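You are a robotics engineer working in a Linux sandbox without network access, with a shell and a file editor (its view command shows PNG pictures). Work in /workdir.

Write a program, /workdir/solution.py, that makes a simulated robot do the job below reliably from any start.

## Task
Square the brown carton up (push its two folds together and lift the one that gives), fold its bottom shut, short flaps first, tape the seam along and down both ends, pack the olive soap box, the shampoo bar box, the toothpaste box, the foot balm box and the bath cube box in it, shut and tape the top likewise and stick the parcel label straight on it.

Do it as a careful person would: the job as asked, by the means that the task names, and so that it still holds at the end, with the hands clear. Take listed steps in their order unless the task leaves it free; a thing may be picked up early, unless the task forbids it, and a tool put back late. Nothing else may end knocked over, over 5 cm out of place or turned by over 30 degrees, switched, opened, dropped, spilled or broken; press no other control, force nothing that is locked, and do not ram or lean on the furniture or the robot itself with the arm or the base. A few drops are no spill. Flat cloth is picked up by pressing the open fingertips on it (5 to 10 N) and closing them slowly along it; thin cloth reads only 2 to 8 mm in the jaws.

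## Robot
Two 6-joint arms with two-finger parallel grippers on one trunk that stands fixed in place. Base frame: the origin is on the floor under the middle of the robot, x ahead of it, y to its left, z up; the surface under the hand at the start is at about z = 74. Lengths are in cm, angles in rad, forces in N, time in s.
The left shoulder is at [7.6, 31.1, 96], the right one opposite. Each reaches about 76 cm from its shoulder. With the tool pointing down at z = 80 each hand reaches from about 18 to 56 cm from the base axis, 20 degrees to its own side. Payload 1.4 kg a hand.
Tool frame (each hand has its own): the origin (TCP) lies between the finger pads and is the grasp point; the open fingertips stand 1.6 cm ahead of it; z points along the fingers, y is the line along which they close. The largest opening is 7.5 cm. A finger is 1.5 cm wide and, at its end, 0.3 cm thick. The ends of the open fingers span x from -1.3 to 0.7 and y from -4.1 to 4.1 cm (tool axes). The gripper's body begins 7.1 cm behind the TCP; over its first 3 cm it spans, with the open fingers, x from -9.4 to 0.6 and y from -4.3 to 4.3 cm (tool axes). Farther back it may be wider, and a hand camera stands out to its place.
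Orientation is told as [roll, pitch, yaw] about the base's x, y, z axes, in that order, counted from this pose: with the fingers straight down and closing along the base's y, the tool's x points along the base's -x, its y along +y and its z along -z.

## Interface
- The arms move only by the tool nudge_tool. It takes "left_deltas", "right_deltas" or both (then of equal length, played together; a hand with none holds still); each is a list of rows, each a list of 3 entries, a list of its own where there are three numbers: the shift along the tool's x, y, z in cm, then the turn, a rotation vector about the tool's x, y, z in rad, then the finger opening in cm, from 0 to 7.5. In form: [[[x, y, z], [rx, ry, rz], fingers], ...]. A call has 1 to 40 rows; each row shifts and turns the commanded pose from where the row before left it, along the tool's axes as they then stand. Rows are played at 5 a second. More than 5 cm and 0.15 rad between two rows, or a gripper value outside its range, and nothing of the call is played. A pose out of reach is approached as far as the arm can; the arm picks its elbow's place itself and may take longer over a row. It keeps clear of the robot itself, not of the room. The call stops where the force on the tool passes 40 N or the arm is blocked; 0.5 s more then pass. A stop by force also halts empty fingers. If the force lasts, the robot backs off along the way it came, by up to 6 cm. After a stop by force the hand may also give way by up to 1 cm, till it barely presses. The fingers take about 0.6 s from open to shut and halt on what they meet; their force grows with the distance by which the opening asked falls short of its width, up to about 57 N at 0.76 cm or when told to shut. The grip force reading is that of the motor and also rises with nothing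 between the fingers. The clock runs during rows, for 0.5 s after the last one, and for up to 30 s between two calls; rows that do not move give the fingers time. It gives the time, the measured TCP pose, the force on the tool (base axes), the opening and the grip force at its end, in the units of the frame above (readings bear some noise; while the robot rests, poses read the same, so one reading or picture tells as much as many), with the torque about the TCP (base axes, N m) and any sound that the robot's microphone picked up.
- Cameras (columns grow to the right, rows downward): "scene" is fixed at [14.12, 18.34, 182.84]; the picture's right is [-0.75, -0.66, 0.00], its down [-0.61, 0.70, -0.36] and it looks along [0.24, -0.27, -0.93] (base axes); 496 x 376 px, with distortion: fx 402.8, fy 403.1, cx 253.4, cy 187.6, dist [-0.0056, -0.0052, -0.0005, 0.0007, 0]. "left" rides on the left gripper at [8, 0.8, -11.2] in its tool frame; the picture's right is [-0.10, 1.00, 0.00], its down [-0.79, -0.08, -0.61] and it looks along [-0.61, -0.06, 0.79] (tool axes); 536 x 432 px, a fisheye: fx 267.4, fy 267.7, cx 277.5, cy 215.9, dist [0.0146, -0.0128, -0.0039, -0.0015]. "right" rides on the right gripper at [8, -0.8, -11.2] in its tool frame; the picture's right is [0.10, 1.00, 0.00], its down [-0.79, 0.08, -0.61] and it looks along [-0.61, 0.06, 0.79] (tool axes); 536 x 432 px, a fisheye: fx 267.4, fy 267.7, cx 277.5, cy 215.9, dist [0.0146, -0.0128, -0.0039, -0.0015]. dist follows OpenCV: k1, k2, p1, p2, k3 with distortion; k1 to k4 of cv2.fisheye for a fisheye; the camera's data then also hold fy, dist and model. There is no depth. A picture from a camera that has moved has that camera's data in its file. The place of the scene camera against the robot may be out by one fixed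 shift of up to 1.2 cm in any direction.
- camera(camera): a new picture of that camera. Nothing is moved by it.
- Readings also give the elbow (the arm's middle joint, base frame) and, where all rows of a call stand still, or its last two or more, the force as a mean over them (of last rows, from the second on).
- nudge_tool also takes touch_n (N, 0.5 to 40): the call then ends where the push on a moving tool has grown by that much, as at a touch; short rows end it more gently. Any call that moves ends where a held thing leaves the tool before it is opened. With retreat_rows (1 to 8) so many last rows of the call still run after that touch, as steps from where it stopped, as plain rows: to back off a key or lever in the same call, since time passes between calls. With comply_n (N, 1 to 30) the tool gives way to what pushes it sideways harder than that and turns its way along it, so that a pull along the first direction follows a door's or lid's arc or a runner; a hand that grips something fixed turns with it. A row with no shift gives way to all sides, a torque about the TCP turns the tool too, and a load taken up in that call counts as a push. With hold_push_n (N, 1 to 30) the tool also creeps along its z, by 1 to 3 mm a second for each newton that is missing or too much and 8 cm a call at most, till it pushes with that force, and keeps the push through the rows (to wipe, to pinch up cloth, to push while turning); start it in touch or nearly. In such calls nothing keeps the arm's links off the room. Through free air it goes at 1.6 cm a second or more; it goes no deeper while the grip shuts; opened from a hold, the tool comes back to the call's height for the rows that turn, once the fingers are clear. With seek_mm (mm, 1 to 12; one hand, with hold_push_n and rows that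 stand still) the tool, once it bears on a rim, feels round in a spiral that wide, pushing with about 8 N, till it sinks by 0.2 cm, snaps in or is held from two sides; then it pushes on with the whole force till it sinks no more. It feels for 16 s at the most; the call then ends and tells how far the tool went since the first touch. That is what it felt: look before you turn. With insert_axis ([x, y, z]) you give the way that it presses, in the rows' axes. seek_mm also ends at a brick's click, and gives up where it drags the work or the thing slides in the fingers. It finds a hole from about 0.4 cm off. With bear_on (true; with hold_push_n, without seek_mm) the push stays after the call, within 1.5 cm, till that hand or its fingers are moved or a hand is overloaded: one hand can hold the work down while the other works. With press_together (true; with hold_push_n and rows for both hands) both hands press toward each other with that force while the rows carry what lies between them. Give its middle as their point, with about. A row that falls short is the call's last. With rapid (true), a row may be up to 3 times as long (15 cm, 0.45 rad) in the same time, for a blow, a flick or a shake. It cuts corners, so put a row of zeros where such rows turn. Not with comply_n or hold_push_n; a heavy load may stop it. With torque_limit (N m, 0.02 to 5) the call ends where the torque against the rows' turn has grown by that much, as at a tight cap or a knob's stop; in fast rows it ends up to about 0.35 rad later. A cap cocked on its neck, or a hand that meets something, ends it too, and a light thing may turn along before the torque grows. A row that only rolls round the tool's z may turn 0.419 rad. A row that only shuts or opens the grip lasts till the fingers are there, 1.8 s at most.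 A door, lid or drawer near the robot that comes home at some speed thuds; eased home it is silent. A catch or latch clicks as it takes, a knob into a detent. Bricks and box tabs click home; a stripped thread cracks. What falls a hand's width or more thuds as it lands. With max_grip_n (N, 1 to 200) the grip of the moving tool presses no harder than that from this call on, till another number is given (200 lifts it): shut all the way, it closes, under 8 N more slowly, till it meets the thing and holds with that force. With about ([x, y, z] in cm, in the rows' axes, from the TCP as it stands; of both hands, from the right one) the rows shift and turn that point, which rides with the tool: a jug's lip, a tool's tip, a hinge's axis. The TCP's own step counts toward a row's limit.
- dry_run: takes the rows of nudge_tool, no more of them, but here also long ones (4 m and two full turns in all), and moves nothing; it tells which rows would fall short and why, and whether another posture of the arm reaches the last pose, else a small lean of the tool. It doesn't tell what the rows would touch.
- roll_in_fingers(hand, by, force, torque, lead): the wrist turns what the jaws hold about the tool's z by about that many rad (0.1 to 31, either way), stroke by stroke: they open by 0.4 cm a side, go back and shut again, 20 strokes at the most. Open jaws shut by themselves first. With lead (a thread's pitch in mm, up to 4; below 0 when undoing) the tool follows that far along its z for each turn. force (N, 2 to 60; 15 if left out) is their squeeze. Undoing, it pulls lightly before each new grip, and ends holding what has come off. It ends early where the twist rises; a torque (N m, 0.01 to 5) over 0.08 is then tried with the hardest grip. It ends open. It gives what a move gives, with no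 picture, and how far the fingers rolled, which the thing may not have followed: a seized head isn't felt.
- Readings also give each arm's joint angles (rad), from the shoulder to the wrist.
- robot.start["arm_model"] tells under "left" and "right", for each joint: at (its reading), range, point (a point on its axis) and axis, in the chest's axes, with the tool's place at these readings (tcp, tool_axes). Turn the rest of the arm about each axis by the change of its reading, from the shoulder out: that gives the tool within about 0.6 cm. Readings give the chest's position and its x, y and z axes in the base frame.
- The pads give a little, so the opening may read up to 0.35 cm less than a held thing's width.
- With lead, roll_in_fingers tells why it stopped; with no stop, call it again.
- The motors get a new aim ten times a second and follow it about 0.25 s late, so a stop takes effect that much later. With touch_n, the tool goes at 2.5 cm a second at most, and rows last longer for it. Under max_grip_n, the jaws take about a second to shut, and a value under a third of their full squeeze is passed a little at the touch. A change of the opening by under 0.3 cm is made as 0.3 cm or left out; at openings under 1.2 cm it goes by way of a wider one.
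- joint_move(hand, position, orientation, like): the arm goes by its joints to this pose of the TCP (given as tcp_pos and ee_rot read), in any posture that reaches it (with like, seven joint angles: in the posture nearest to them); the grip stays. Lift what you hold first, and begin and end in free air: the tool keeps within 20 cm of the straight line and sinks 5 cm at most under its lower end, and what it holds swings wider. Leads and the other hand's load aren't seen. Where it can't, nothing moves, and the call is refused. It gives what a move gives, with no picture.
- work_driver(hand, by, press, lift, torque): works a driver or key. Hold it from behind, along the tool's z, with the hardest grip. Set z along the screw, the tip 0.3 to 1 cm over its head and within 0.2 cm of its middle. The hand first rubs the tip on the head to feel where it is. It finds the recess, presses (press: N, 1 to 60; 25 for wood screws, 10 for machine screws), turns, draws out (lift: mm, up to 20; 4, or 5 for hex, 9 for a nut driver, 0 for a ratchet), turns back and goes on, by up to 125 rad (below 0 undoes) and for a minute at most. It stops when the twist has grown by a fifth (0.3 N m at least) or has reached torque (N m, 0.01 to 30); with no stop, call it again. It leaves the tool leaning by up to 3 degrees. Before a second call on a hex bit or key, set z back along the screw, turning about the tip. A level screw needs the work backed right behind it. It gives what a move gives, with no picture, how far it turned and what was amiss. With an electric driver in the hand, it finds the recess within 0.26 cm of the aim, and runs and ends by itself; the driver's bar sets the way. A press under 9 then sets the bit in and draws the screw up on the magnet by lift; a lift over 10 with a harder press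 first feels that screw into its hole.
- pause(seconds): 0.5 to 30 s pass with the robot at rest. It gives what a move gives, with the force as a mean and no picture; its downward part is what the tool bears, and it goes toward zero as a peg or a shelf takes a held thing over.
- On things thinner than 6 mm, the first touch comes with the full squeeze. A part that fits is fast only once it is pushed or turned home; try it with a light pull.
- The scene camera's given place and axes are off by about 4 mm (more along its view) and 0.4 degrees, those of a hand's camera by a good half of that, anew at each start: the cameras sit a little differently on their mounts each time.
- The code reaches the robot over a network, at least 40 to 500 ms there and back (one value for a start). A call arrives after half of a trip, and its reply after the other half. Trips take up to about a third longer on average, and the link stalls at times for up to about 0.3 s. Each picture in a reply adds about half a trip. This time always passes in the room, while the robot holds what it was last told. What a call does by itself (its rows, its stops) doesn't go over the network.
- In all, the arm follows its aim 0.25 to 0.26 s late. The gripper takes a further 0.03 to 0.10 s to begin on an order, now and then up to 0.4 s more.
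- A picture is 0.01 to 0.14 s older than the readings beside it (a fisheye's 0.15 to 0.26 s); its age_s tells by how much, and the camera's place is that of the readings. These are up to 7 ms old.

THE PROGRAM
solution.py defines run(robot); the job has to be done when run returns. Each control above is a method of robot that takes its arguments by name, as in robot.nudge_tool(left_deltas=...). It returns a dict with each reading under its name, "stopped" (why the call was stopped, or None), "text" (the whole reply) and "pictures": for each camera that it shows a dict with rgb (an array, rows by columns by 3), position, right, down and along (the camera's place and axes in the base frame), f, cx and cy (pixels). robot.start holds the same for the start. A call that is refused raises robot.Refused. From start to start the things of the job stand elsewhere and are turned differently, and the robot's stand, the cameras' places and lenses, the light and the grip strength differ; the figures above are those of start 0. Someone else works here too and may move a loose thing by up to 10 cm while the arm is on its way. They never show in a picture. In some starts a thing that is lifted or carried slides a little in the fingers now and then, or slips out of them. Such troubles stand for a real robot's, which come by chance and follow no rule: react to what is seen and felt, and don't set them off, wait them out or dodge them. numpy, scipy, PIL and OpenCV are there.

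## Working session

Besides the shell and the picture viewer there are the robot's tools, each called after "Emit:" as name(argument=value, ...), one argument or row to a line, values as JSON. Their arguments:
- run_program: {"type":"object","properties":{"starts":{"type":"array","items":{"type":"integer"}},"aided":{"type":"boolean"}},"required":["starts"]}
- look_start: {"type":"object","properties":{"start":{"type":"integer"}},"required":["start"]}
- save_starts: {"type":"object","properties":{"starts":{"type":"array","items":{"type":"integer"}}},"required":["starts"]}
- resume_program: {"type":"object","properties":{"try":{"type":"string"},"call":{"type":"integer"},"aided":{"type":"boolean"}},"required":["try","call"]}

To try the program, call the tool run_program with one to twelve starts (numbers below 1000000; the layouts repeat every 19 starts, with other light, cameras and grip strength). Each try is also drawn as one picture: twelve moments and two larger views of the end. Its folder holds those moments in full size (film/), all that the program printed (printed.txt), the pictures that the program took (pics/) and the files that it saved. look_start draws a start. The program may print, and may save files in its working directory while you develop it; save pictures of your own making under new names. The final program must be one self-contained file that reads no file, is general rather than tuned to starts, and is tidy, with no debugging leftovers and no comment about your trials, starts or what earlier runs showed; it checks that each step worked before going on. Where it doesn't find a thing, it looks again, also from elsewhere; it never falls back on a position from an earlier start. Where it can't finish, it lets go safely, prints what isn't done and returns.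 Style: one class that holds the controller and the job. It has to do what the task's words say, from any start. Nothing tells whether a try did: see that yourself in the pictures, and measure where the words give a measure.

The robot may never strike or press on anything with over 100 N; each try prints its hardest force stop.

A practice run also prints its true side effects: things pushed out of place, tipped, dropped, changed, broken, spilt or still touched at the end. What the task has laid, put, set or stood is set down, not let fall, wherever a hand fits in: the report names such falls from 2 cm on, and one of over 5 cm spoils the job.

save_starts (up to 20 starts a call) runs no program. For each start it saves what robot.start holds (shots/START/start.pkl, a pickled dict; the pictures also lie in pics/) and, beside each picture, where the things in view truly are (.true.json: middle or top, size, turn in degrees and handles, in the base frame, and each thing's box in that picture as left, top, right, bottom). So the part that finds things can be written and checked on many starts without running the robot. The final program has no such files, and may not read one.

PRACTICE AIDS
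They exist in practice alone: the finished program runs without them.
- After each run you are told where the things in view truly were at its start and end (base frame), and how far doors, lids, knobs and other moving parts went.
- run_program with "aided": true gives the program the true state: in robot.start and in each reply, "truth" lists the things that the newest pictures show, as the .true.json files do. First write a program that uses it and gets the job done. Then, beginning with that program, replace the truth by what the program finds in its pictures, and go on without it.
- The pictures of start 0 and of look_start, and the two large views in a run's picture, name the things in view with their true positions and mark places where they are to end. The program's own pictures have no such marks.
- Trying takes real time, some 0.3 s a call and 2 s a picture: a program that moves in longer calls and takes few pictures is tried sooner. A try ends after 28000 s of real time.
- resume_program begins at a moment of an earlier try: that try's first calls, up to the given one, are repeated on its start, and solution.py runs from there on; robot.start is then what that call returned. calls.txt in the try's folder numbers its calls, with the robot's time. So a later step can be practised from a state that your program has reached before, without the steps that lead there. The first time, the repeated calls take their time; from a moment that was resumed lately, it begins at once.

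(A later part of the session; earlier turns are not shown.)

```bash
cd /workdir; cat src/f_flaps.py
```

```text
    # ---------------------------------------------------------------- shutting and taping

    def at_flap(self, k, posture, bent, push=0.0, off=0.0, along=0.0, outward=0.0):
        """The aim that has the shut fingertips on the outside of a flap that is bent in so far."""
        spin, lean, sweep = posture
        crease, out = side_of(self.carton, k)
        flap = flap_of(self.carton, k, bent).R
        lean = min(lean, np.interp(bent, [10, 90], [80, 25]) if k % 2 else 171 - bent)
        R = tilted(spin, lean, sweep * np.interp(bent, [60, 130], [1, 0.3]), -out)
        radius = np.interp(bent, [30, 90], [6.7, 5.7]) if k % 2 else 6.3
        edge = TIP + np.array([0.75, 0.3, 0.0]) * np.clip(-5 * flap[:, 0] @ R, -1, 1)
        spot = crease + radius * flap[:, 2] + (0.2 + off) * flap[:, 0] + along * self.seam()[1]
        return fingertip(spot, R, 0.0, outward * flap[:, 2] - push * flap[:, 0], edge)

    def on_flap(self, hand, k):
        """Where the fingertips are about a flap's crease (angle, distance), and how they push across and along it."""
        crease, out = side_of(self.carton, k)
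        off, force = self.point(hand, self.aim[hand].at) - crease, self.felt(hand, self.aim[hand].at)
        bent = np.degrees(np.arctan2(-off @ out, off[2]))
        flap = flap_of(self.carton, k, bent).R
        return bent, off @ flap[:, 2], -force @ flap[:, 0], force @ flap[:, 2]

    def folding(self, angles):
        """Flaps that go through these angles, for each side its own, as obstacles that give way to the fingertips."""
        ways = [[flap_of(self.carton, k, bent) for bent in way] for k, way in angles.items()]
        return [Block(np.array([[flap.centre - 2.0 * flap.R[:, 0]] for flap in way]),
                      np.array([flap.R for flap in way]), way[0].half) for way in ways]

    def shut_short_flaps(self, **last):
        """Pushes the short flaps in and creases them, each hand to its last angle."""
        tube, sides = self.carton, self.ends(self.carton)

        def way(hand, count):
            return np.minimum(np.linspace(0, max(last.values()), count), last[hand])

        def plan(hand, *posture):
            return [self.at_flap(sides[hand], posture, 0, 0, 3.0),
                    *(self.at_flap(sides[hand], posture, bent, 4.5) for bent in way(hand, 6))]

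        self.blocks["short flaps"] = self.folding({sides[hand]: [0, *way(hand, 6)] for hand in SIDE})
        try:
            chosen = self.choose_pair(plan, FLAP_POSTURES, "fold the short flaps", ("carton", "walls", *BOXES),
                                      need=1.0, enough=2.0, count=20)
        finally:
            self.note(tube)

        def both(steps):
            return {hand: [self.at_flap(sides[hand], chosen[hand], *step) for step in steps(hand)] for hand in SIDE}

        self.approach(**both(lambda hand: [(0, 0, 3.0)]))
        self.move(**both(lambda hand: [(bent, min(4.5, bent / 5)) for bent in way(hand, 12)]), step=1.3)
        self.dbg("pushed", *SIDE)  #dbg
        for hand in SIDE:
            bent, far = self.on_flap(hand, sides[hand])[:2]
            if bent < last[hand] - 25 or not 3.5 < far < 8.5:
                raise Trouble("a short flap does not go in")
        self.wait(10)
        self.move(**both(lambda hand: [(last[hand] - back, 0, off) for back, off in
                                       ((12, 0), (30, 0), (45, 0), (58, 0), (60, 2))]), step=2.0)
        flaps = {sides[hand]: 0.75 * (last[hand] - 25) for hand in SIDE}
        self.note(tube._replace(flaps=tuple(flaps.get(k, 0) for k in range(4))))

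    def pin_short_flap(self):
        """Presses the right short flap onto the boxes, hard enough to hold the carton still. Gives the way back."""
        top, d, across = self.seam()

        def plan(_, *posture):
            return [fingertip(top + along * d - 2.3 * across + z * UP, tilted(*posture, d), 0.0, -push * UP)
                    for along, z, push in ((-13, 6, 0), (-8.6, 4, 0), (-8.6, 0, 8), (-8.6, -1.2, 22))]

        self.blocks["long flaps"] += [flap_of(self.carton, self.ends(self.carton, 1)["left"], bent) for bent in (25, 50, 70, 90)]
        options = choices(graded(range(0, 360, 15)), graded(range(-20, 21, 10), 10, 100), graded(range(-20, 21, 10), 0, 50))
        aims = plan("right", *self.choose(["right"], plan, options, "hold the short flap down",
                                          ignore=("carton", "walls", "short flaps", *BOXES), enough=1.5)[1])
        self.approach(right=aims[0])
        self.move(right=aims[1:], step=1.5)
        self.dbg("pinned", "right")  #dbg
        if not -4.0 < self.point("right")[2] - top[2] < 0.2:
            raise Trouble("the short flap is not under the fingertips")
        return aims[1::-1]

    def slipperiness(self, hand, k, along, posture):
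        """How readily the fingertips slide on a long flap that they push, for the way the arm gives."""
        aim, flap = self.at_flap(k, posture, 15, 0, 0, along), flap_of(self.carton, k, 15).R
        levers = joint_torques(self.arms[hand], self.solved(hand, [aim])[0][0], aim.p + aim.R @ aim.at, flap[:, [2, 0]])
        give = levers.T @ (levers / STIFFNESS[:, None])
        steadiness = np.linalg.eigvalsh(np.linalg.pinv(give) + 1.25 * np.array([[0, 1], [1, 0]]))[0]
        return max(1.8 - steadiness, 0) + 5 * abs(give[0, 1])

    def fold_down(self, hands, alongs):
        """Pushes these hands' long flaps down and holds them, in steps from wherever the fingertips have got to.
        Gives the hands' ways back."""
        sides = self.ends(self.carton, 1)
        steps = [(0, 0, 3.0), (0, 0, 0), *((bent, 8.5, 0) for bent in (18, 36, 54, 72)), (90, 16, 0)]

        def aims(hand, option, *part):
            return [self.at_flap(sides[hand], option[1], *step[:3], option[0], *step[3:]) for step in part]

        def plan(hand, *option):
            return aims(hand, option, *steps)

        self.blocks["long flaps"] = self.folding({sides[hand]: [step[0] for step in steps] for hand in hands})
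        postures = choices(graded(range(0, 360, 20)), graded(range(40, 81, 10)), graded(range(-60, 61, 15), 0, 150))
        options = {hand: sorted((cost + self.slipperiness(hand, sides[hand], *option), option)
                                for cost, option in choices(alongs, postures)) for hand in hands}
        rules = dict(ignore=("carton", "walls", "short flaps", *BOXES), enough=2.0)
        try:
            if len(hands) == 2:
                chosen = self.choose_pair(plan, options, "fold the long flaps", need=1.0, count=30, **rules)
            else:
                chosen = dict([self.choose(hands, plan, options[hands[0]], "fold a long flap", **rules)])
        finally:
            self.note(self.carton)
        print("      slip", [F(self.slipperiness(h, sides[h], *o), 2) for h, o in chosen.items()])  #dbg
        (self.approach if len(hands) == 2 else self.travel)(**{hand: plan(hand, *chosen[hand])[0] for hand in hands})
        self.move(**{hand: aims(hand, chosen[hand], steps[1]) for hand in hands}, step=1.5)
        for _ in range(16):
            state = {hand: self.on_flap(hand, sides[hand]) for hand in hands}
            print("      flap", self.robot.n, *[F(s) for s in state.values()], self.truth(quiet=True) and self.flap_angles())  #dbg
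            least = min(bent for bent, *_ in state.values())
            if least > 74 or not all(3.0 < far < 8.8 for _, far, *_ in state.values()):
                break
            self.move(**{hand: aims(hand, chosen[hand], (least + 12, np.clip(push, 1, 11), 0, np.clip(outward, -2, 2)))
                         for hand, (_, _, push, outward) in state.items()}, step=1.5)
        ways = {hand: aims(hand, chosen[hand], (max(least - 8, 0), 2, 0), (max(least - 30, 0), 0, 0), (max(least - 40, 0), 0, 2))
                for hand in hands}
        for push in (16, 8) if least > 74 else ():
            if self.move(**{hand: aims(hand, chosen[hand], (90, 0.6 * push, 0), (90, push, 0)) for hand in hands}, step=1.5):
                break
        self.dbg("pushed", *hands)  #dbg
        state = {sides[hand]: self.on_flap(hand, sides[hand]) for hand in hands}
        down = [k for k, (bent, far, *_) in state.items() if 76 < bent < 108 and 3.0 < far < 8.8]
        flaps = [90 if down and not k % 2 else bent for k, bent in enumerate(self.carton.flaps)]
        for k in state:
            flaps[k] = 90 if k in down else max(flaps[k], 0.75 * (least - 25))
        self.note(self.carton._replace(flaps=tuple(flaps)))
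        if len(down) < len(hands):
            self.move(**ways, step=1.5)
            raise Trouble("a long flap does not go down")
        return ways

    def let_flaps_up(self):
        """Takes the long flaps that were held down to have sprung back."""
        self.note(self.carton._replace(flaps=tuple(min(bent, 50) if k % 2 else bent
                                                   for k, bent in enumerate(self.carton.flaps))))

    def shut_long_flaps(self):
        """Pushes the long flaps in. One that is part way in goes first and holds the carton for the other; so does
        the far one where a short flap stands up and has to be held down for it."""
        tube, sides = self.carton, self.ends(self.carton, 1)
        first = max(SIDE, key=lambda hand: tube.flaps[sides[hand]])
        beside = graded((-5, -3.5, -2), -5, 5)
        if tube.flaps[sides[first]] > 30:
            ways = self.fold_down([first], beside)
            ways.update(self.fold_down([OTHER[first]], beside))
        elif tube.shut:
            away = self.pin_short_flap()
            ways = self.fold_down(["left"], beside[:2])
            self.move(right=away, step=2.5)
            ways.update(self.fold_down(["right"], beside))
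        else:
            ways = self.fold_down(list(SIDE), graded((0,)))
        self.wait(2)
        self.move(**ways, step=2.0)
        self.let_flaps_up()

    def seam(self):
        """The middle of the shut carton's top, the way along the seam toward the left, and the way across it."""
        d = self.carton.R[:, 0] * np.sign(self.carton.R[1, 0])
        return self.carton.centre + (HINGE[1] + CARD / 2) * UP, d, np.cross(d, UP)

    def hold_seam(self):
        """Presses both long flaps down with the left hand's two fingers."""
        top, d, _ = self.seam()

        def plan(hand, slant):
            return [fingertip(top + 7.5 * d + z * UP, leaning(-d, slant, d), gap, -push * UP, np.array([0.4, 0.0, 1.6]))
                    for z, gap, push in ((9, 7.5, 0), (4.5, 7.5, 0), (2.8, 6.6, 8), (0.1, 5.6, 16))]

        option = self.choose(["left"], plan, choices(graded(range(0, 51, 10), 30, 40)), "hold the flaps down",
                             ignore=CARTON)[1]
        aims = plan("left", *option)
        self.approach(left=aims[0], ignore=("carton",))
        self.creased = False
        self.move(left=aims[1:], step=1.2, rest=2)
        if abs(self.point("left", aims[-1].at)[2] - top[2]) > 1.4:
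            raise Trouble("the long flaps are not flat under the fingers")
        self.note(self.carton._replace(flaps=(90, 90, 90, 90)))

    def roller(self, along, height, lean, forward=0.0, down=0.0, aside=0.0):
        """The aim that has the gun's roller there at the seam, its handle leaning forward, with that push."""
        top, d, across = self.seam()
        R = turned(d, 3.5) @ turned(across, -lean) @ np.column_stack([-UP, -d, -across])
        spot = top + along * d + height * UP + (aside + self.roller_offset) * across
        return self.gun_aim(spot - R @ GUN_ROLLER, R)._replace(push=forward * d - down * UP)

    def roll(self, *steps, step=1.5):
        """Takes the roller through these steps. Gives where it is then read: along the seam and over the top."""
        self.move(right=[self.roller(*s) for s in steps], step=step, turn=0.08)
        self.dbg_roller(steps[-1])  #dbg
        top, d, _ = self.seam()
        off = self.point("right", self.aim["right"].at) - top
        return off @ d, off[2]

    def roll_along(self, steps):
        """Takes the roller along the top, step by step, and back a little where no tape is heard to come off.
        Gives its height at the end."""
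        k, silent, spare = 0, 0, 2
        while k < len(steps):
            z = self.roll(steps[k])[1]
            if abs(z - steps[k][1]) > 1.5:
                raise Trouble("the roller does not stay on the carton's top")
            k, silent = k + 1, 0 if "rip" in self.last["text"] else silent + 1
            if silent == 3 and spare:
                k, silent, spare = max(k - 4, 0), -2, spare - 1
        return z

    def aim_roller(self):
        """Looks along the held seam with the left hand's camera, and makes up for how far the roller hangs beside it."""
        top, d, across = self.seam()
        view, aside = self.look("left"), np.arange(-6, 6.01, 0.1)

        def rows(image, middles):
            return sampled(image, project(view, np.array(middles)[:, None] + aside[:, None] * across))

        tape = rows(view.tint @ unit(TINTS["tape"]), [top - 8 * d + z * UP for z in np.arange(3.0, 6.1, 0.5)]) > 0.62
        middles = [aside[row].mean() for row in tape if 38 < row.sum() < 62]
        light = rows(view.light, [top + along * d for along in range(-6, 1)]).mean(0)
        seam = aside[np.argmin(light - ndimage.median_filter(light, 15) + 0.02 * aside ** 2)]
        read = (self.point("right", self.aim["right"].at) - top) @ across
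        print("      roller", F(tape.sum(1), 0), F(middles), "seam", F([seam, read, (light - ndimage.median_filter(light, 15)).min()], 2))  #dbg
        if len(middles) > 1:
            self.roller_offset = np.clip(seam + read - np.median(middles), -3, 3)

    def side_hold(self):
        """Aims for the left hand to press on the carton's top from the side, out of the gun's way."""
        top, d, across = self.seam()

        def plan(hand, along, spin, lean, sweep):
            R = tilted(spin, lean, sweep, -across)
            return [fingertip(top + along * d + 6.3 * across + z * UP, R, 0.0, -push * UP)
                    for z, push in ((3, 0), (0, 16))]

        later = self.solved("right", [self.roller(*s) for s in ((-2, 1.2, -5), (4, 1.2, 20), (10, 1.2, 42),
                                                                (13, -6, 50), (19, -6, 35))])[0]
        options = choices(graded((-3, 0, 3), 0, 20), graded(range(0, 360, 45)), graded(range(0, 46, 15), 30, 100),
                          graded(range(-45, 46, 15), 0, 100))
        found = self.ranked("left", plan, options, (*CARTON, "arm"), count=60)
        if not found:
            raise Trouble("there is no way to hold the carton for the tape")
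        return max(found, key=lambda f: f[0] + min(2.5, self.arms_apart(
            "right", later, self.solved("left", f[2])[0][1], None, 0.0).min()))[2]

    def tape(self):
        """Lays one strip up the right end, along the seam and down the left end, and pulls it off there."""
        d = self.seam()[1]
        end, leg = LONG + CARD + 1.2, 7.0
        self.roller_offset = 0.0
        steady = self.side_hold()
        self.travel(right=self.roller(-end - 3.5, 4, 8))
        self.hold_seam()
        self.dbg("hold", "left")  #dbg
        self.roll((-8, 4, -5), step=2.5)
        self.wait(0.5)
        self.aim_roller()
        _, level = self.roll((-8, 3.5, -5, 0, 0, -5.5), (-8, 1.2, -5, 0, 3, -5.5))
        if not -0.2 < level < 2.6:
            raise Trouble("the roller does not find the carton's top")
        self.roll((-8, level + 2, -5, 0, 0, -5.5), (-end - 3.5, level + 2, 6), (-end - 3.5, level - leg, -5), step=2.0)
        wall, _ = self.roll((-end, level - leg, -5), (-end, level - leg, -5, 4.5))
        if abs(wall + end) > 2.5:
            raise Trouble("the roller does not find the carton's end")
        _, z = self.roll((wall, level - leg, -5, 7), (wall, level - 3.3, -5, 7, -1))
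        self.roll((wall, 2 * level - 5.3 - z, -5, 6.5, -1))
        wall = max(wall, self.roll((wall, level - 2, -5, 0.8))[0] + 0.25)
        for over in (0.7, 1.4, 2.1):
            along, z = self.roll((wall, level + over, -5, 0.5, -0.5), (wall + 1.9 + over / 2, level + over, -5, 0, -0.5))
            if along > wall + 1.6 and self.roll((along, level, -5, 0.5, 2), (along, level, -5, 0.8, 9))[1] > level - 1.2:
                break
            self.roll((wall - 1, level - 2, -5))
        else:
            raise Trouble("the roller does not get onto the carton")
        self.roll_along([(along, level, -5, 1.2, 11) for along in wall + np.linspace(3.5, 9.5, 5)])
        self.move(left=self.shifted("left", 3 * UP + 1 * d))
        self.travel(left=steady[0]._replace(gap=0.0))
        self.move(left=steady[1], step=1.2)
        self.dbg("steady", "left")  #dbg
        far = wall + 2 * end
        leans, presses = (-1, 4, 10, 17, 25, 33, 42, 50), (11, 11, 11, 10.5, 10, 9.5, 9, 7.5)
        level = self.roll_along([(along, level, lean, 1.2, press)
                                 for along, lean, press in zip(np.linspace(wall + 11, far - 4, 8), leans, presses)])
        for along in np.arange(far - 2.4, far + 3.5, 0.8):
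            wall, z = self.roll((along, level, 50, 1, 7))
            if z < level - 1.2:
                break
        else:
            raise Trouble("the roller does not get off the carton")
        self.roll((wall, z, 50), (wall, level - 2.6, 50))
        wall, _ = self.roll((wall - 1.5, level - 2.6, 50, -3, 0.8))
        self.roll((wall, level - 2.4, 50, -5, 0.8), (wall, level - leg - 0.6, 50, -5, 1))
        self.roll((wall, level - leg, 50), (wall + 1.5, level - leg, 40))
        for out in (3, 5, 7, 9, 11):
            self.roll((wall + out, level - leg + 0.3 * out, 30))
            if "snap" in self.last["text"]:
                break
        self.move(left=steady[0])

    def taped(self):
        """Whether tape shows along the whole seam and down both ends."""
        above = self.see_carton(*part_shut(self.carton))
        top, d, across = self.seam()

        def shows(view, stations):
            points = np.array(stations)[:, None] + np.linspace(-2, 2, 9)[:, None] * across
            tan = sampled(view.tint @ unit(TINTS["tape"]), project(view, points))
            print("      tape", F((tan > 0.62).sum(1), 0), F(np.sort(tan, 1)[:, -4], 2))  #dbg
            return bool(np.all((tan > 0.62).sum(1) >= 4))

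        if not shows(above, [top + along * d for along in range(-10, 11, 2)]):
            return False
        for hand, side in SIDE.items():
            edge = top + side * (LONG + CARD) * d
            if any(self.look_at(hand, edge - 4 * UP, far, face=side * d) for far in (24, 20, 28)):
                if not shows(self.look(hand), [edge - down * UP for down in (1.5, 2.5, 3.5)]):
                    return False
            self.park(hand)
        return True
```

```bash
cd /workdir; cat src/dev.py w/e42.py
```

```text
# ---------------------------------------------------------------- development only
import base64, pickle, traceback, zlib


def F(v, n=1):
    return "(" + " ".join(f"{x:.{n}f}" for x in np.ravel(v)) + ")"


plain = lambda o: (type(o).__name__, [plain(x) for x in o]) if hasattr(o, "_fields") else ("dict", {k: plain(v) for k, v in o.items()}) if isinstance(o, dict) else (type(o).__name__, [plain(x) for x in o]) if isinstance(o, (list, tuple)) else ("raw", o)
_print = print
def print(*a):
    with open("log.txt", "a") as f:
        _print(*a, file=f)


class Counting:
    def __init__(self, robot, n):
        self.robot, self.n, self.start, self.Refused = robot, n, robot.start, robot.Refused
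        self.truth = robot.start.get("truth")

    def __getattr__(self, name):
        def call(**k):
            r = getattr(self.robot, name)(**k)
            self.n += 1
            new = r.get("truth")
            old = {t["name"]: t for t in self.truth or [] if "centre" in t}
            for t in new or []:
                if t["name"] in old and "carton " not in t["name"] and np.linalg.norm(np.subtract(t["centre"], old[t["name"]]["centre"])) > 1.5:
                    near = min(np.linalg.norm(np.subtract(r[h + "_tcp_pos"], t["centre"])) for h in SIDE) if "left_tcp_pos" in r else 99
                    grip = min(r.get(h + "_finger_gap", 7.5) if np.linalg.norm(np.subtract(r.get(h + "_tcp_pos", 0), t["centre"])) < 9 else 7.5 for h in SIDE)
                    if "carton" not in t["name"] and grip > 5.9 or near > 25:
                        print(f"   ** MOVED[{self.n}] {t['name']} {old[t['name']]['centre']} {old[t['name']]['yaw']} -> {t['centre']} {t['yaw']} hand {near:.0f}")
            self.truth = new
            return r
        return call


class Dev(CartonPacker):
    T = None
    fake = None

    def play(self, rows, options):
        qs = {h: inverse_kinematics(AS_READ[h], *(np.array([pose[k] for _, pose in rows[h]]) for k in (0, 1)))[0] if h in rows
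              else inverse_kinematics(AS_READ[h], *self.sent[h])[0] for h in SIDE}
        qa = {h: self.solved(h, [a for a, _ in rows[h]])[0] if h in rows else self.joints(h) for h in SIDE}
        apart = [self.arms_apart("left", q["left"], q["right"]).min() + 1.5 for q in (qs, qa)]
        if min(apart) < 1.5:
            print("   !! arms apart (cmd, aim)", F(apart))
        for h in rows:
            cen, rad = arm_balls(self.arms[h], qa[h], self.tool_balls(h, rows[h][0][0].gap))
            near = [(round(min((block_distance(b, cen) - rad).min() for b in bl), 1), nm) for nm, bl in self.blocks.items() if bl and nm in ("leaflet", "feeder", "robot") or bl and nm == "gun" and not any("gun" in f.name for f in traceback.extract_stack()) or bl and nm in BOXES and nm not in self.packed and h == "right"]
            if min(near)[0] < 0.5 and "pinch" not in str(options):
                self.warn(f"{h} {min(near)[0]} {min(near)[1]} in " + "<".join(f.name for f in traceback.extract_stack()[-3:-6:-1]))
        stopped = super().play(rows, options)
        if stopped:
            print(f"   ## STOP[{self.robot.n}]", self.last["stopped"], "in", "<".join(f.name for f in traceback.extract_stack()[-3:-6:-1]))
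        return stopped

    def warn(self, text):
        print("   !! near", text)

    def say(self, hand, label="", at=TIP):
        p, R = self.pose(hand)
        a = self.aim[hand]
        print(f"[{self.robot.n}] {label} {hand[0]} at={F(p + R @ at)} e={F(p + R @ at - a.p - a.R @ at)} f={F(self.felt(hand, at))} g={self.opening(hand)} {self.last['stopped'] or ''}")

    def truth(self, label="", cam=None, quiet=False):
        if cam:
            self.robot.camera(camera=cam)
        if self.robot.truth is None:
            return {}
        T = {t["name"].replace("brown carton ", ""): t for t in self.robot.truth}
        self.T = dict(self.T or {}, **T)
        W = {"".join(w[0] for w in k.split()): t["now"] for k, t in T.items() if "now" in t}
        wall = W.get("lw", W.get("rw", 180 - W.get("bw", 180)))
        s = f"wall={wall:.0f} " + " ".join(f"{k}={a:.0f}" for k, a in sorted(W.items()) if k[-1] == "f" and abs(a) > 0.6)
        c, i = T.get("brown carton"), T.get("inside")
        if not quiet:
            print(f"  T{self.robot.n}", label, s, (c["centre"], c["yaw"], c["tilt"]) if c else "", ("in", i["top"], i["yaw"]) if i and not c else "")
        return T

    def dbg(self, label, *hands):
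        self.truth(label)
        if hands:
            print("      ", *[f"{h[0]}: e={F(self.point(h, self.aim[h].at) - self.aim[h].p - self.aim[h].R @ self.aim[h].at)} f={F(self.felt(h, self.aim[h].at))} g={self.opening(h)}" for h in hands], self.last["stopped"] or "")

    def dbg_tips(self, what, fold, u):
        self.truth(what)
        print("      ", *[f"{h[0]}: {F([(self.point(h) - fold[h]) @ u, self.point(h)[2] - TABLE], 2)} f={F([self.felt(h) @ u, self.felt(h)[2]])}" for h in SIDE])

    def dbg_roller(self, step):
        top, d, n = self.seam()
        at = self.aim["right"].at; p = self.point("right", at) - top; f = self.felt("right", at)
        c = (self.truth(quiet=True).get("brown carton") or {})
        print(f"  R{self.robot.n}", F(step), "->", F([p @ d, p @ n, p[2]]), "f", F([f @ d, f @ n, f[2]]), c.get("centre", ""), c.get("yaw", ""), self.last["stopped"] or "", *re.findall("heard.*", self.last["text"]))

    def dbg_pictures(self):
        self.robot.camera(camera="left")
        T = self.truth("", "scene", True)
        g = T.get("blue tape gun") or {}
        if "handles" in g:
            top, d, n = self.seam()
            v = unit(np.array(g["centre"]) - g["handles"][0]); R = frame(-n - (-n @ v) * v, v) @ turned(UP, -9.9)
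            p = np.array(g["centre"]) + R @ GUN_ROLLER - top
            print("       TRUE roller", F([p @ d, p @ n, p[2]]), g["tilt"], g["yaw"])

    def true_carton(self, E):
        T = self.truth("see", None, True)
        if not T:
            return None
        f = T.get("brown carton")
        if f is None:
            f = dict(T["inside"]) if "inside" in T else None
        ref = self.T["brown carton"] if f is None else f
        R = turned(UP, wrapped(ref["yaw"] - bearing(E.R[:, 0]), 180)) @ E.R
        W = {k: t["now"] for k, t in T.items() if "now" in t}
        shear = W.get("left wall", W.get("right wall", 180 - W.get("back wall", 180 - E.shear)))
        if E.shut: shear = 90.0
        tube = E._replace(R=R, shear=shear)
        for name, ks in (("brown carton", (1, 3)), ("back wall", (1, 3)), ("left wall", (0, 2)), ("right wall", (0, 2))):
            if name in T:
                P = panels(tube)
                off = min((np.array(T[name]["centre"]) - P[k].centre for k in ks), key=np.linalg.norm)
                tube = tube._replace(centre=tube.centre + off)
                break
        flaps = list(E.flaps)
        for name, t in T.items():
            if name.endswith("flap") and (np.array(t["pivot"]) - tube.centre) @ tube.R[:, 2] > 0:
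                flaps[int(np.argmin([np.linalg.norm(side_of(tube, k)[0] - t["pivot"]) for k in range(4)]))] = t["now"]
        return on_table(tube._replace(flaps=tuple(flaps)))

    def look(self, camera):
        view = super().look(camera)
        with open("looks.pkl", "ab") as f:
            pickle.dump(plain((self.robot.n, camera, view._replace(tint=None, light=None), {h: self.read_joints(h) for h in SIDE}, self.arms, None, self.robot.truth, self.blocks, self.poses, self.held)), f)
        return view

    def true_of(self, name):
        T = {t["name"].replace("brown carton ", ""): t for t in self.robot.truth or []}
        t = T.get({"gun": "blue tape gun", "feeder": "parcel label", "label": "parcel label", "flat": "brown carton"}.get(name, name))
        if t:
            return np.array([*(np.array(t["centre"]) + 8 * heading(t["yaw"]) * (name == "flat"))[:2], t["yaw"] + 90 * (name in ("feeder", "label"))])

    def off(self, name, pose):
        t = self.true_of(name)
        if t is None:
            return "at " + F(pose)
        e = np.array(pose) - t
        return "err " + F([*e[:2], wrapped(e[2], 90 if name in ("shampoo bar box", "foot balm box") else 180 if name in (*BOXES, "label") else 360)])

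    def dbg_found(self, name, view, score, support, pose):
        print(f"   find[{self.robot.n}{'h' if view.lens[3] else 's'}] {name[:7]} {self.__dict__.pop('score', 0):.2f}/{support:.2f}/{score} {F(pose, 0)} {self.off(name, pose)}")

    def dbg_thing(self, name, pose):
        print(f"   laid[{self.robot.n}] {name[:7]} {F(pose, 0)} {self.off(name, pose)}")

    def flap_angles(self):
        T = self.truth(quiet=True)
        c = T.get("brown carton", {})
        return " ".join(f"{''.join(w[0] for w in k.split())}={t['now']:.0f}" for k, t in T.items() if k.endswith("flap") and abs(t["now"]) > 0.6 and ("top" in k) == bool(self.carton.shut)) + f" {c.get('centre', '')}"

    def dbg_carton(self, view, E, t, support, agree, scores):
        true = None
        try:
            true = self.true_carton(t)
            err = f"err {F((t.centre - true.centre)[:2])} yaw {wrapped(bearing(t.R[:, 0]) - bearing(true.R[:, 0]), 180):.1f} sh {t.shear - true.shear:.1f} {self.flap_angles()}"
        except Exception as e:
            err = repr(e)
        print(f"   SEE[{self.robot.n}] {F(t.centre)} yaw {bearing(t.R[:, 0]):.0f} sh {t.shear:.0f} fl {F(t.flaps, 0)} agree {agree:.2f} sup {support:.2f} {F(scores, 2)} | {err} | exp {F((E.centre - t.centre)[:2])} {wrapped(bearing(E.R[:, 0]) - bearing(t.R[:, 0]), 180):.0f} {E.shear - t.shear:.0f}")
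        with open("cartons.pkl", "ab") as f:
            pickle.dump(plain((self.robot.n, view._replace(tint=None, light=None), E, t, true, self.blocks)), f)

    def dbg_label(self, what):
        top, d, n = self.seam()
        self.robot.camera(camera="scene" if what in ("over", "pressed", "left") else "right")
        t = [t for t in self.robot.truth or [] if t["name"] == "parcel label"]
        print("     L", self.robot.n, what, [(F([(x["centre"] - top) @ v for v in (d, n, UP)]), round(wrapped(x["yaw"] + 90 - bearing(d), 180)), x["tilt"], x["foot_top_z"]) for x in t], self.opening("right"), F(self.felt("right")), self.last["stopped"] or "", *re.findall("heard.*", self.last["text"]))

    def dbg_trouble(self, e):
        print("!! TROUBLE", self.stage, self.robot.n, e, "|", self.last["stopped"], "|", " < ".join(f.name for f in traceback.extract_tb(e.__traceback__)[::-1][:4]))
        _print("trouble", self.stage, self.robot.n, e)

    def dbg_packed(self):
        self.truth("packed", "left"); self.true_boxes()

    def nearest(self, hand, aim, names=("walls", "short flaps", "long flaps")):
        tool = self.tool_balls(hand, aim.gap)
        cen, rad = arm_balls(self.arms[hand], self.solved(hand, [aim])[0][0], tool)
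        d, nm, k, i = min(((block_distance(b, cen) - rad).min(), nm, k, (block_distance(b, cen) - rad).argmin()) for nm in names for k, b in enumerate(self.blocks[nm]))
        return f"{d:.1f} {nm[0]}{k} {F(tool[i - 13][:3], 0) if i >= 13 else i}"

    def true_boxes(self):
        top, d, n = self.seam()
        for t in self.robot.truth or []:
            p = np.array(t.get("centre", [999, 0, 0])) - top
            if t["name"] in BOXES and np.linalg.norm(p[:2]) < 14:
                print("       ", t["name"][:8], F([p @ d, p @ n, t["centre"][2] - TABLE]), "yaw", round(wrapped(t["yaw"] - bearing(d), 180)), "tilt", t["tilt"], t["foot_top_z"])

    def mark(self, name):
        state = {k: v for k, v in self.__dict__.items() if k not in ("robot", "last")}
        with open(f"state_{name}.pkl", "wb") as f:
            pickle.dump((self.robot.n, name, plain(state), {k: v for k, v in self.last.items() if k not in ("pictures", "truth")}), f)
        print(f"== {name} call {self.robot.n} t={self.last['time_s']:.0f}")


def revive(x):
    kind, v = x
    if kind == "raw":
        return v
    if kind == "dict":
        return {k: revive(w) for k, w in v.items()}
    items = [revive(w) for w in v]
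    return items if kind == "list" else tuple(items) if kind == "tuple" else globals()[kind](*items)


def make(robot, cls):
    if STATE:
        n, name, state, last = pickle.loads(zlib.decompress(base64.b64decode(STATE)))
        c = cls.__new__(cls)
        c.robot, c.last = Counting(robot, n), last
        c.__dict__.update(sizes=dict(BOXES), parked=dict.fromkeys(SIDE, PARKED))
        c.__dict__.update(revive(state))
        return c, name
    return cls(Counting(robot, 0)), None


NAMES = "survey room open fold1 tape1 turn p1 p2 p3 p4 p5 fold2 tape2 gun label".split()


def stages(robot, last="label"):
    c, stage = make(robot, Dev)
    import time
    for name, (_, step) in list(zip(NAMES, c.steps()))[NAMES.index(stage) + 1 if stage else 0:NAMES.index(last) + 1]:
        c.stage = name
        try:
            if not c.attempt(step):
                _print("gave up", name); return c
        except Exception:
            print(traceback.format_exc()); _print("crash", name, c.robot.n); return c
        c.mark(name); print("   cpu", round(time.process_time()))
    _print("done")
    return c

def run(robot):
    stages(robot)
```

```bash
cd /workdir; cat src/g_boxes.py src/h_clear.py
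```

```text
    # ---------------------------------------------------------------- the boxes

    @staticmethod
    def box_grip(box, quarter, pitch, offset, twist=0.0):
        """The tool's pose at a box, and the box's width between the fingers."""
        x = turned(UP, 90 * quarter) @ box.R[:, 0]
        R = turned(UP, twist) @ leaning(x, pitch, x)
        spot = box.centre + offset * x + (box.half[2] - 0.3) * UP
        return Aim(spot, R, 7.5), 2 * box.half[1 - quarter % 2]

    @staticmethod
    def before(aim, share):
        """An aim on the way to a grip, from which the hand's camera sees the box."""
        return aim._replace(p=aim.p + share * (2.5 * UP - 5.5 * aim.R[:, 2]))

    @staticmethod
    def as_load(box, aim):
        r = box.half.min()
        spread = [np.linspace(r - half, half - r, int(half / r + 0.99)) for half in box.half]
        centres = (box.centre + np.array(list(itertools.product(*spread))) @ box.R.T - aim.p) @ aim.R
        return Load(np.column_stack([centres, np.full(len(centres), r + 0.2)]), (box.centre - aim.p) @ aim.R, 0.7)

    def box_grips(self, name, hand, loosely=False):
        """The ways in which a hand can take a box, the best first; loosely, also near its end or askew."""
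        box = self.blocks[name][0]

        def plan(_, *option):
            aim, past = (self.box_grip(box, *option[:3], times * option[3])[0] for times in (1, 2))
            return [self.before(aim, 1.0), self.before(aim, 0.5), past, aim, aim._replace(p=aim.p + 6 * UP)]

        spare = min(box.half[0] - 1.6, 2.6)
        offsets, twists = (-spare, 0, spare), (0,)
        if loosely:
            offsets += (min(box.half[0] - 1.1, 4.0), -min(box.half[0] - 1.1, 4.0))
            twists += (-15, 15) + (-24, 24) * int(box.half[1] < 2)
        options = choices(graded((0, 1, 2, 3) if box.half[0] < 3 else (0, 2)), graded(range(-55, 21, 5), -20, 200),
                          graded(offsets, 0, 10), graded(twists, 0, 25))
        return self.ranked(hand, plan, options, (name,), need=0.2, enough=1.0, count=8 if loosely else len(options))

    def pick(self, hand, name, grip):
        """Takes a box and lifts it. One that stays askew in the fingers is first turned straight on the table."""
        aim = self.box_grip(self.blocks[name][0], *grip)[0]
        self.travel(**{hand: self.before(aim, 1.0)}, rest=2)
        self.confirm(name, hand)
        if self.sizes[name] != BOXES[name]:
            raise Trouble(f"the {name} stands on edge")
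        box = self.blocks[name][0]
        aim, width = self.box_grip(box, *grip)
        self.move(**{hand: [self.before(aim, 0.6), aim]}, step=2.0)
        self.come_down(hand)
        self.fingers(hand, 0.0, rest=5, max_grip_n=14)
        if grip[3] and self.opening(hand) > width + 0.2:
            self.move(**{hand: self.box_grip(box, *grip[:3], 2 * grip[3])[0]._replace(gap=0.0)}, rest=1)
            self.fingers(hand, 7.5)
            self.move(**{hand: aim}, rest=1)
            self.fingers(hand, 0.0, rest=5)
        self.dbg("picked " + name, hand)  #dbg
        if not -0.8 < self.opening(hand) - width < 0.6:
            raise Trouble(f"the {name} is not in the fingers")
        self.held[hand], self.carrying[hand] = self.as_load(box, self.box_grip(box, *grip[:3])[0]), (name, grip)
        del self.blocks[name]
        out = max(17.5 - corners([box])[:, 0].min(), 0) * AHEAD
        self.move(**{hand: [self.shifted(hand, out + z * UP) for z in (0.7, 6)]}, step=2.0)

    def let_go(self, hand, name, box, gap):
        self.held[hand] = self.carrying[hand] = None
        self.fingers(hand, gap)
        self.blocks[name], self.poses[name] = [box], np.array([*box.centre[:2], bearing(box.R[:, 0])])

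    def pack(self, name):
        """Sets a box down at its place in the carton, leaning so that the hand keeps to the carton's middle."""
        hand, box = "left", self.blocks[name][0]
        along, side, inner, roll, height = PLACES[name]
        _, d, across = self.seam()
        floor = np.array([*self.carton.centre[:2], TABLE + 2 * CARD + height])

        def setting(grip, tilt, up, share=1.0, back=0.0):
            aim, width = self.box_grip(box, *grip[:3])
            lying = turned(UP, bearing(d) - bearing(box.R[:, 0]) - 90 * grip[0])
            turn = turned(d, -side * roll * share) @ turned(across, tilt) @ lying
            low = ((corners([box]) - box.centre) @ turn[2]).min()
            aside = side * (inner + width / 2) * across
            centre = floor + (along - back) * d + share * aside * np.cos(np.radians(1.6 * roll)) + (up - low) * UP
            flat = Block(floor + along * d + aside + box.half[2] * UP, lying @ box.R, box.half)
            return Aim(centre + turn @ (aim.p - box.centre), turn @ aim.R, width + 1.1), flat

        def plan(_, grip, tilt, back):
            return [setting(grip, tilt, *step)[0] for step in
                    ((0.1,), (2, 1, back), (4.5, 1, back), (7.5, 0.75, back), (10.5, 0.5, back), (19.3 - height, 0.3, back))]

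        grips = [(-score, option) for score, option, _ in self.box_grips(name, hand) if min(along, option[2]) < 0]
        options = choices(grips, graded((-8, -4, 0, 4, 8, 12), 0, 40), graded((0, -0.8), 0, 10))
        option = self.choose([hand], plan, options, "pack the " + name, ignore=("carton", *BOXES), need=-0.5, enough=3)[1]
        aims = plan(hand, *option)
        print("      clear", [self.nearest(hand, a) for a in aims], "tcp", F([(aims[0].p - floor) @ v for v in (d, across, UP)]))  #dbg
        self.pick(hand, name, option[0])
        carried = [aim._replace(gap=0.0) for aim in aims]
        self.approach(left=carried[-1])
        for k in (4, 3, 2, 1, 0):
            self.move(left=carried[k], step=2.0)
            high = self.pose(hand)[0][2] - aims[k].p[2]
            if high > 1.6:
                break
        self.dbg("set " + name, hand)  #dbg
        if high > 1.6 and self.pose(hand)[0][2] - aims[0].p[2] > 2.4 + 0.3 * self.tries:
            self.move(left=carried[min(k + 2, 5):], step=2.0)
            raise Trouble(f"the {name} does not go down into the carton")
        if high > 1.0:
            self.move(left=self.shifted(hand, (high - 0.5) * UP))
        self.let_go(hand, name, setting(*option[:2], 0)[1], aims[0].gap)
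        self.move(left=[self.shifted(hand, 2.5 * UP), *aims[3:]])

    def contents(self):
        """What shows in the open carton: tint and light on a grid over its floor."""
        view = self.see_carton()
        top, d, across = self.seam()
        along, aside = np.meshgrid(np.arange(-10.5, 10.6, 0.5), np.arange(-7.0, 7.1, 0.5))
        pixels = project(view, top - 7 * UP + along[..., None] * d + aside[..., None] * across)
        return np.stack([sampled(layer, pixels) for layer in (view.tint[..., 0], view.tint[..., 1], 0.4 * view.light)], -1)

    def put_aside(self, hand, name):
        """Sets a box down in a free spot: beside the site with the left hand, or within that hand's reach."""
        box = level_block(*self.poses[name][:2], TABLE + BOXES[name][2] / 2, BOXES[name], self.poses[name][2])
        edge = self.site_edge()

        def lying(spot, turn):
            return level_block(*spot[:2], box.centre[2], BOXES[name], bearing(spot - SHOULDERS["left"]) + turn)

        def cost(spot, turn):
            points, margin = outline([lying(spot, turn)], 3.0), self.table_margin([spot[:2]]) - box.half[0]
            if hand == "left" and points[:, 1].min() < edge + 2 or margin < 3:
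                return np.inf
            far = {each: np.linalg.norm((spot - SHOULDERS[each])[:2]) for each in SIDE}
            return (max(6 - self.room(points, (name,)), 0) ** 2 / 9 + abs(turn) / 60 + max(6 - margin, 0) / 3
                    + (abs(far["left"] - 42) if hand == "left" else max(far.values()) - 45) / 12)

        def setting(grip, spot, turn, half):
            aim, flat = self.box_grip(box, *grip[:3])[0], lying(spot, turn + half - 90 * (grip[0] % 2))
            return Aim(flat.centre + flat.R @ box.R.T @ (aim.p - box.centre), flat.R @ box.R.T @ aim.R, 7.5), flat

        def plan(_, grip, place, half):
            aim = setting(grip, *place, half)[0]
            return [aim, aim._replace(p=aim.p + 6 * UP)]

        if self.held[hand]:
            grips = [(0.0, self.carrying[hand][1])]
        else:
            grips = [(-score, option) for score, option, _ in self.box_grips(name, hand, loosely=True)]
        places = sorted(((cost(spot, turn), (tuple(spot), turn)) for spot in self.spots for turn in (0, -30, 30, -60, 60)))
        options = choices(grips, [place for place in places[:60] if place[0] < 8], graded((0, 180)))
        with self.unloaded(hand):
            option = self.choose([hand], plan, options, "move the " + name, ignore=(name,), need=0.3, enough=1.0)[1]
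        if not self.held[hand]:
            self.pick(hand, name, option[0])
        down, over = plan(hand, *option)
        self.travel(**{hand: over._replace(gap=0.0)})
        self.move(**{hand: down._replace(gap=0.0)}, step=2.0)
        self.let_go(hand, name, setting(option[0], *option[1], option[2])[1], 7.5)
        self.move(**{hand: over})
        self.dbg_thing(name, self.poses[name])  #dbg

    # ---------------------------------------------------------------- making room

    def room(self, points, ignore=()):
        """The least distance of these points from the things."""
        return min(block_distance(block, points).min() for name, blocks in self.blocks.items()
                   if name not in (*ignore, "robot") for block in blocks)

    def table_margin(self, points):
        return min(cv2.pointPolygonTest(self.table, (float(x), float(y)), True) for x, y in points)

    def push_round(self, name):
        """Turns a box that lies crosswise at the end of the arms' reach till it points at a shoulder: one of its ends
        is pushed away, or drawn nearer with the fingers hooked over it."""
        box, pose = self.blocks[name][0], self.poses[name]

        def away(hand):
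            return unit((box.centre - SHOULDERS[hand]) * [1, 1, 0])

        def swing(hand, quarter, angle):
            """The box's pivot, the spot to push, the way to push it, and the turn that comes of it."""
            end = turned(UP, 90 * quarter) @ box.R[:, 0]
            turn = angle * np.sign(np.cross(end, away(hand))[2])
            way, length = np.sign(turn) * np.cross(UP, end), box.half[quarter % 2]
            return box.centre - 0.8 * length * end, 1.5 * length * end - box.half[1 - quarter % 2] * way, way, turn

        def cost(hand, *option):
            pivot, _, _, turn = swing(hand, *option)
            self.set_pose(name, [*(pivot + turned(UP, turn) @ (box.centre - pivot))[:2], pose[2] + turn])
            cramped = max(-self.room(outline(self.blocks[name]), (name,)), 0)
            grips = self.box_grips(name, hand, loosely=True) if cramped < 1.7 else []
            self.set_pose(name, pose)
            return 0.5 * (hand == "right") + (option[1] < 0) + abs(turn) / 100 + 2 * cramped - grips[0][0] if grips else np.inf

        def plan(hand, option, *posture):
            pivot, spot, way, turn = swing(hand, *option)
            R = tilted(*posture, away(hand))
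            steps = (((0, 3.5, 4), (0, 2.2, 0.2), (0, 0.1, 0.2), (0.5, 0.1, 0.2), (1, 0.1, 0.2), (1, 2, 0.5), (1, 3, 4))
                     if option[1] > 0 else ((0, 0, 4), (0, 1.4, 2), (0, 1.4, 0.2), (0.5, 1.6, 0), (1, 1.6, 0), (1, 2, 2), (1, 2, 4)))
            return [fingertip(pivot + turned(UP, share * turn) @ (spot - off * way) + z * UP, R, 0.0) for share, off, z in steps]

        pushing = choices(graded((90, 180, 270)), graded(range(40, 71, 10), 50, 60), graded((-15, 0, 15), 0, 50))
        hooking = choices(graded((180,)), graded(range(35, 56, 5), 35, 30), graded((0,)))
        found = []
        for hand in SIDE:
            swings = itertools.product((0, 1, 2, 3) if box.half[0] < 3 else (0, 2), (-50, -35, 20, 35, 50, 65))
            options = [(price + more, (option, *posture)) for option in swings if (price := cost(hand, *option)) < np.inf
                       for more, posture in (pushing if option[1] > 0 else hooking)]
            found += [(score, hand, aims) for score, _, aims in self.ranked(hand, plan, sorted(options), (name,), enough=1.0)]
        if not found:
            raise NoWay(f"there is no way to reach the {name}")
        _, hand, aims = max(found, key=lambda f: f[0])
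        self.park(OTHER[hand])
        self.travel(**{hand: aims[0]})
        self.move(**{hand: aims[1:]}, step=1.2)
        self.locate(name)

    def topple(self, name):
        """Pushes over a box that has come to stand on edge."""
        nearer = min(SIDE, key=lambda hand: np.linalg.norm(self.blocks[name][0].centre - SHOULDERS[hand]))
        if self.look_at(nearer, self.blocks[name][0].centre, 26):
            self.confirm(name, nearer)
        box = self.blocks[name][0]
        if self.sizes[name] == BOXES[name]:
            return

        def cost(side):
            fallen = box._replace(centre=box.centre + side * (box.half[2] + 2.5) * box.R[:, 1], half=box.half[[0, 2, 2]])
            points = outline([fallen], 3.0)
            return max(2 - self.room(points, (name,)), 0) + max(3 - self.table_margin(points[:, :2]), 0)

        def plan(_, side, *posture):
            way = side * box.R[:, 1]
            spot = box.centre + (box.half[2] - 0.9) * UP - box.half[1] * way
            return [fingertip(spot + ahead * way + z * UP, tilted(*posture, way), 0.0)
                    for ahead, z in ((-2.5, 4), (-2.5, 0), (5.5, 0), (3.5, 4))]

        options = choices([(cost(side), side) for side in (1, -1)], graded(range(0, 360, 45)),
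                          graded(range(0, 61, 15), 30, 40), graded(range(-50, 51, 25), 0, 80))
        hand, option = self.choose(SIDE, plan, options, "lay the " + name + " flat", ignore=(name,))
        aims = plan(hand, *option)
        self.park(OTHER[hand])
        self.travel(**{hand: aims[0]})
        self.move(**{hand: aims[1:]}, step=1.2)
        self.locate(name)

    def fetch(self, name):
        """Brings a box to the left of the site, if need be by way of the right hand."""
        for _ in range(4):
            with contextlib.suppress(NoWay):
                return self.put_aside("left", name)
            self.park("left")
            if np.linalg.norm(self.poses[name][:2] - SHOULDERS["left"][:2]) > 52:
                with contextlib.suppress(NoWay):
                    self.put_aside("right", name)
                    self.park("right")
                    continue
            elif self.box_grips(name, "left"):
                break
            self.push_round(name)
        self.put_aside("left", name)

    def site_edge(self):
        """How far to the left the room for the work on the carton goes."""
        return max(17.0, self.flat_place(("gun", *BOXES))[1] + 25) if self.carton.shear < 10 else 17.0

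    def clear_site(self, wait=False):
        """Moves the boxes that are in the carton's way, and those that are far off."""
        def far(name):
            return np.linalg.norm(self.poses[name][:2] - SHOULDERS["left"][:2])

        edge = self.site_edge()
        for name in sorted(set(BOXES) - set(self.packed), key=far):
            if self.sizes[name] != BOXES[name]:
                self.topple(name)
            if corners(self.blocks[name])[:, 1].min() < edge or far(name) > 58:
                try:
                    self.fetch(name)
                except NoWay:
                    if not wait:
                        raise

    @staticmethod
    def flat_sweep(pose):
        """The room that the flat carton and the hands at its folds take up."""
        return moved([level_block(0, 0, 78, (39, 26, 8)), level_block(0, 3, 78, (54, 12, 8))], *pose)

    def flat_cost(self, pose, ignore=()):
        """How ill a pose suits the flat carton for being squared up."""
        place, yaw = self.site("flat")
        off = (pose - [*place, yaw + 2.5 * (pose[0] - place[0])]) / [4.0, 6.0, 5.0]
        return off @ off + max(2.0 - self.room(outline(self.flat_sweep(pose)), (*CARTON, *ignore)), 0) ** 2

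    def flat_place(self, ignore=()):
        place, yaw = self.site("flat")
        return min((np.array([*place + [x, y], yaw + 2.5 * x]) for x in (-3.5, -2, 0, 2) for y in range(-4, 11, 2)),
                   key=lambda pose: self.flat_cost(pose, ignore))

    def place_flat(self):
        """Brings the flat carton to where both hands reach its folds."""
        best = self.flat_place(BOXES)
        for _ in range(3):
            self.locate("flat")
            if self.flat_cost(self.poses["flat"], BOXES) < self.flat_cost(best, BOXES) + 1.2:
                return
            self.slide_flat(best[:2], best[2])
        self.locate("flat")

    def slide_flat(self, place, yaw):
        """Presses on the flat carton with both hands and slides it to a place, round what is in the way."""
        start = self.carton
        shift, swing = np.array([*(place - start.centre[:2]), 0.0]), wrapped(yaw - bearing(start.R[:, 0]))

        def slid(x, y, turn):
            return start._replace(centre=start.centre + shift * [x, y, 0], R=turned(UP, turn * swing) @ start.R)

        def way(via):
            return [slid(*shares) for shares in (*np.linspace(0, via, 4)[1:], *np.linspace(via, 1, 4)[1:])]

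        def worth(via):
            rooms = [min(self.room(outline(panels(tube)), CARTON), 3.0) for tube in way(via)]
            return sum(rooms) - np.abs(np.array(via) - 0.5).sum()

        stages = way(max(itertools.product((0.5, 0.0, 1.0), repeat=3), key=worth))

        def plan(hand, along, *posture):
            def pressing(tube, z, push):
                spot = np.array([*(tube.centre - SIDE[hand] * along * tube.R[:, 0])[:2], TABLE + 3 * CARD + z])
                R = tube.R @ start.R.T @ tilted(*posture, heading(-40 * SIDE[hand]))
                return fingertip(spot, R, 2.0, -push * UP)

            aims = [pressing(tube, 0, 7) for tube in (start, *stages)]
            pulls = [b._replace(push=b.push + 2.2 * unit(b.p + b.R @ TIP - a.p - a.R @ TIP + 1e-6))
                     for a, b in itertools.pairwise(aims)]
            return [pressing(start, 4, 0), aims[0], *pulls, aims[-1], pressing(stages[-1], 0, 0), pressing(stages[-1], 4, 0)]

        options = choices(graded((8, 12, 16), 12, 30), graded((0, 180)), graded(range(0, 51, 10), 0, 60), graded((0,)))
        chosen = self.choose_pair(plan, options, "slide the flat carton", CARTON, need=0.0, enough=0.0)
        aims = {hand: plan(hand, *chosen[hand]) for hand in SIDE}
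        self.approach(**{hand: aims[hand][0] for hand in SIDE})
        self.move(**{hand: aims[hand][1] for hand in SIDE}, step=1.5)
        self.dbg("pressed", *SIDE)  #dbg
        self.move(**{hand: aims[hand][2:-3] for hand in SIDE}, step=1.5, rest=2)
        self.dbg("slid", *SIDE)  #dbg
        self.move(**{hand: aims[hand][-3:] for hand in SIDE}, step=1.5)
        self.set_pose("flat", [*place, yaw])
```

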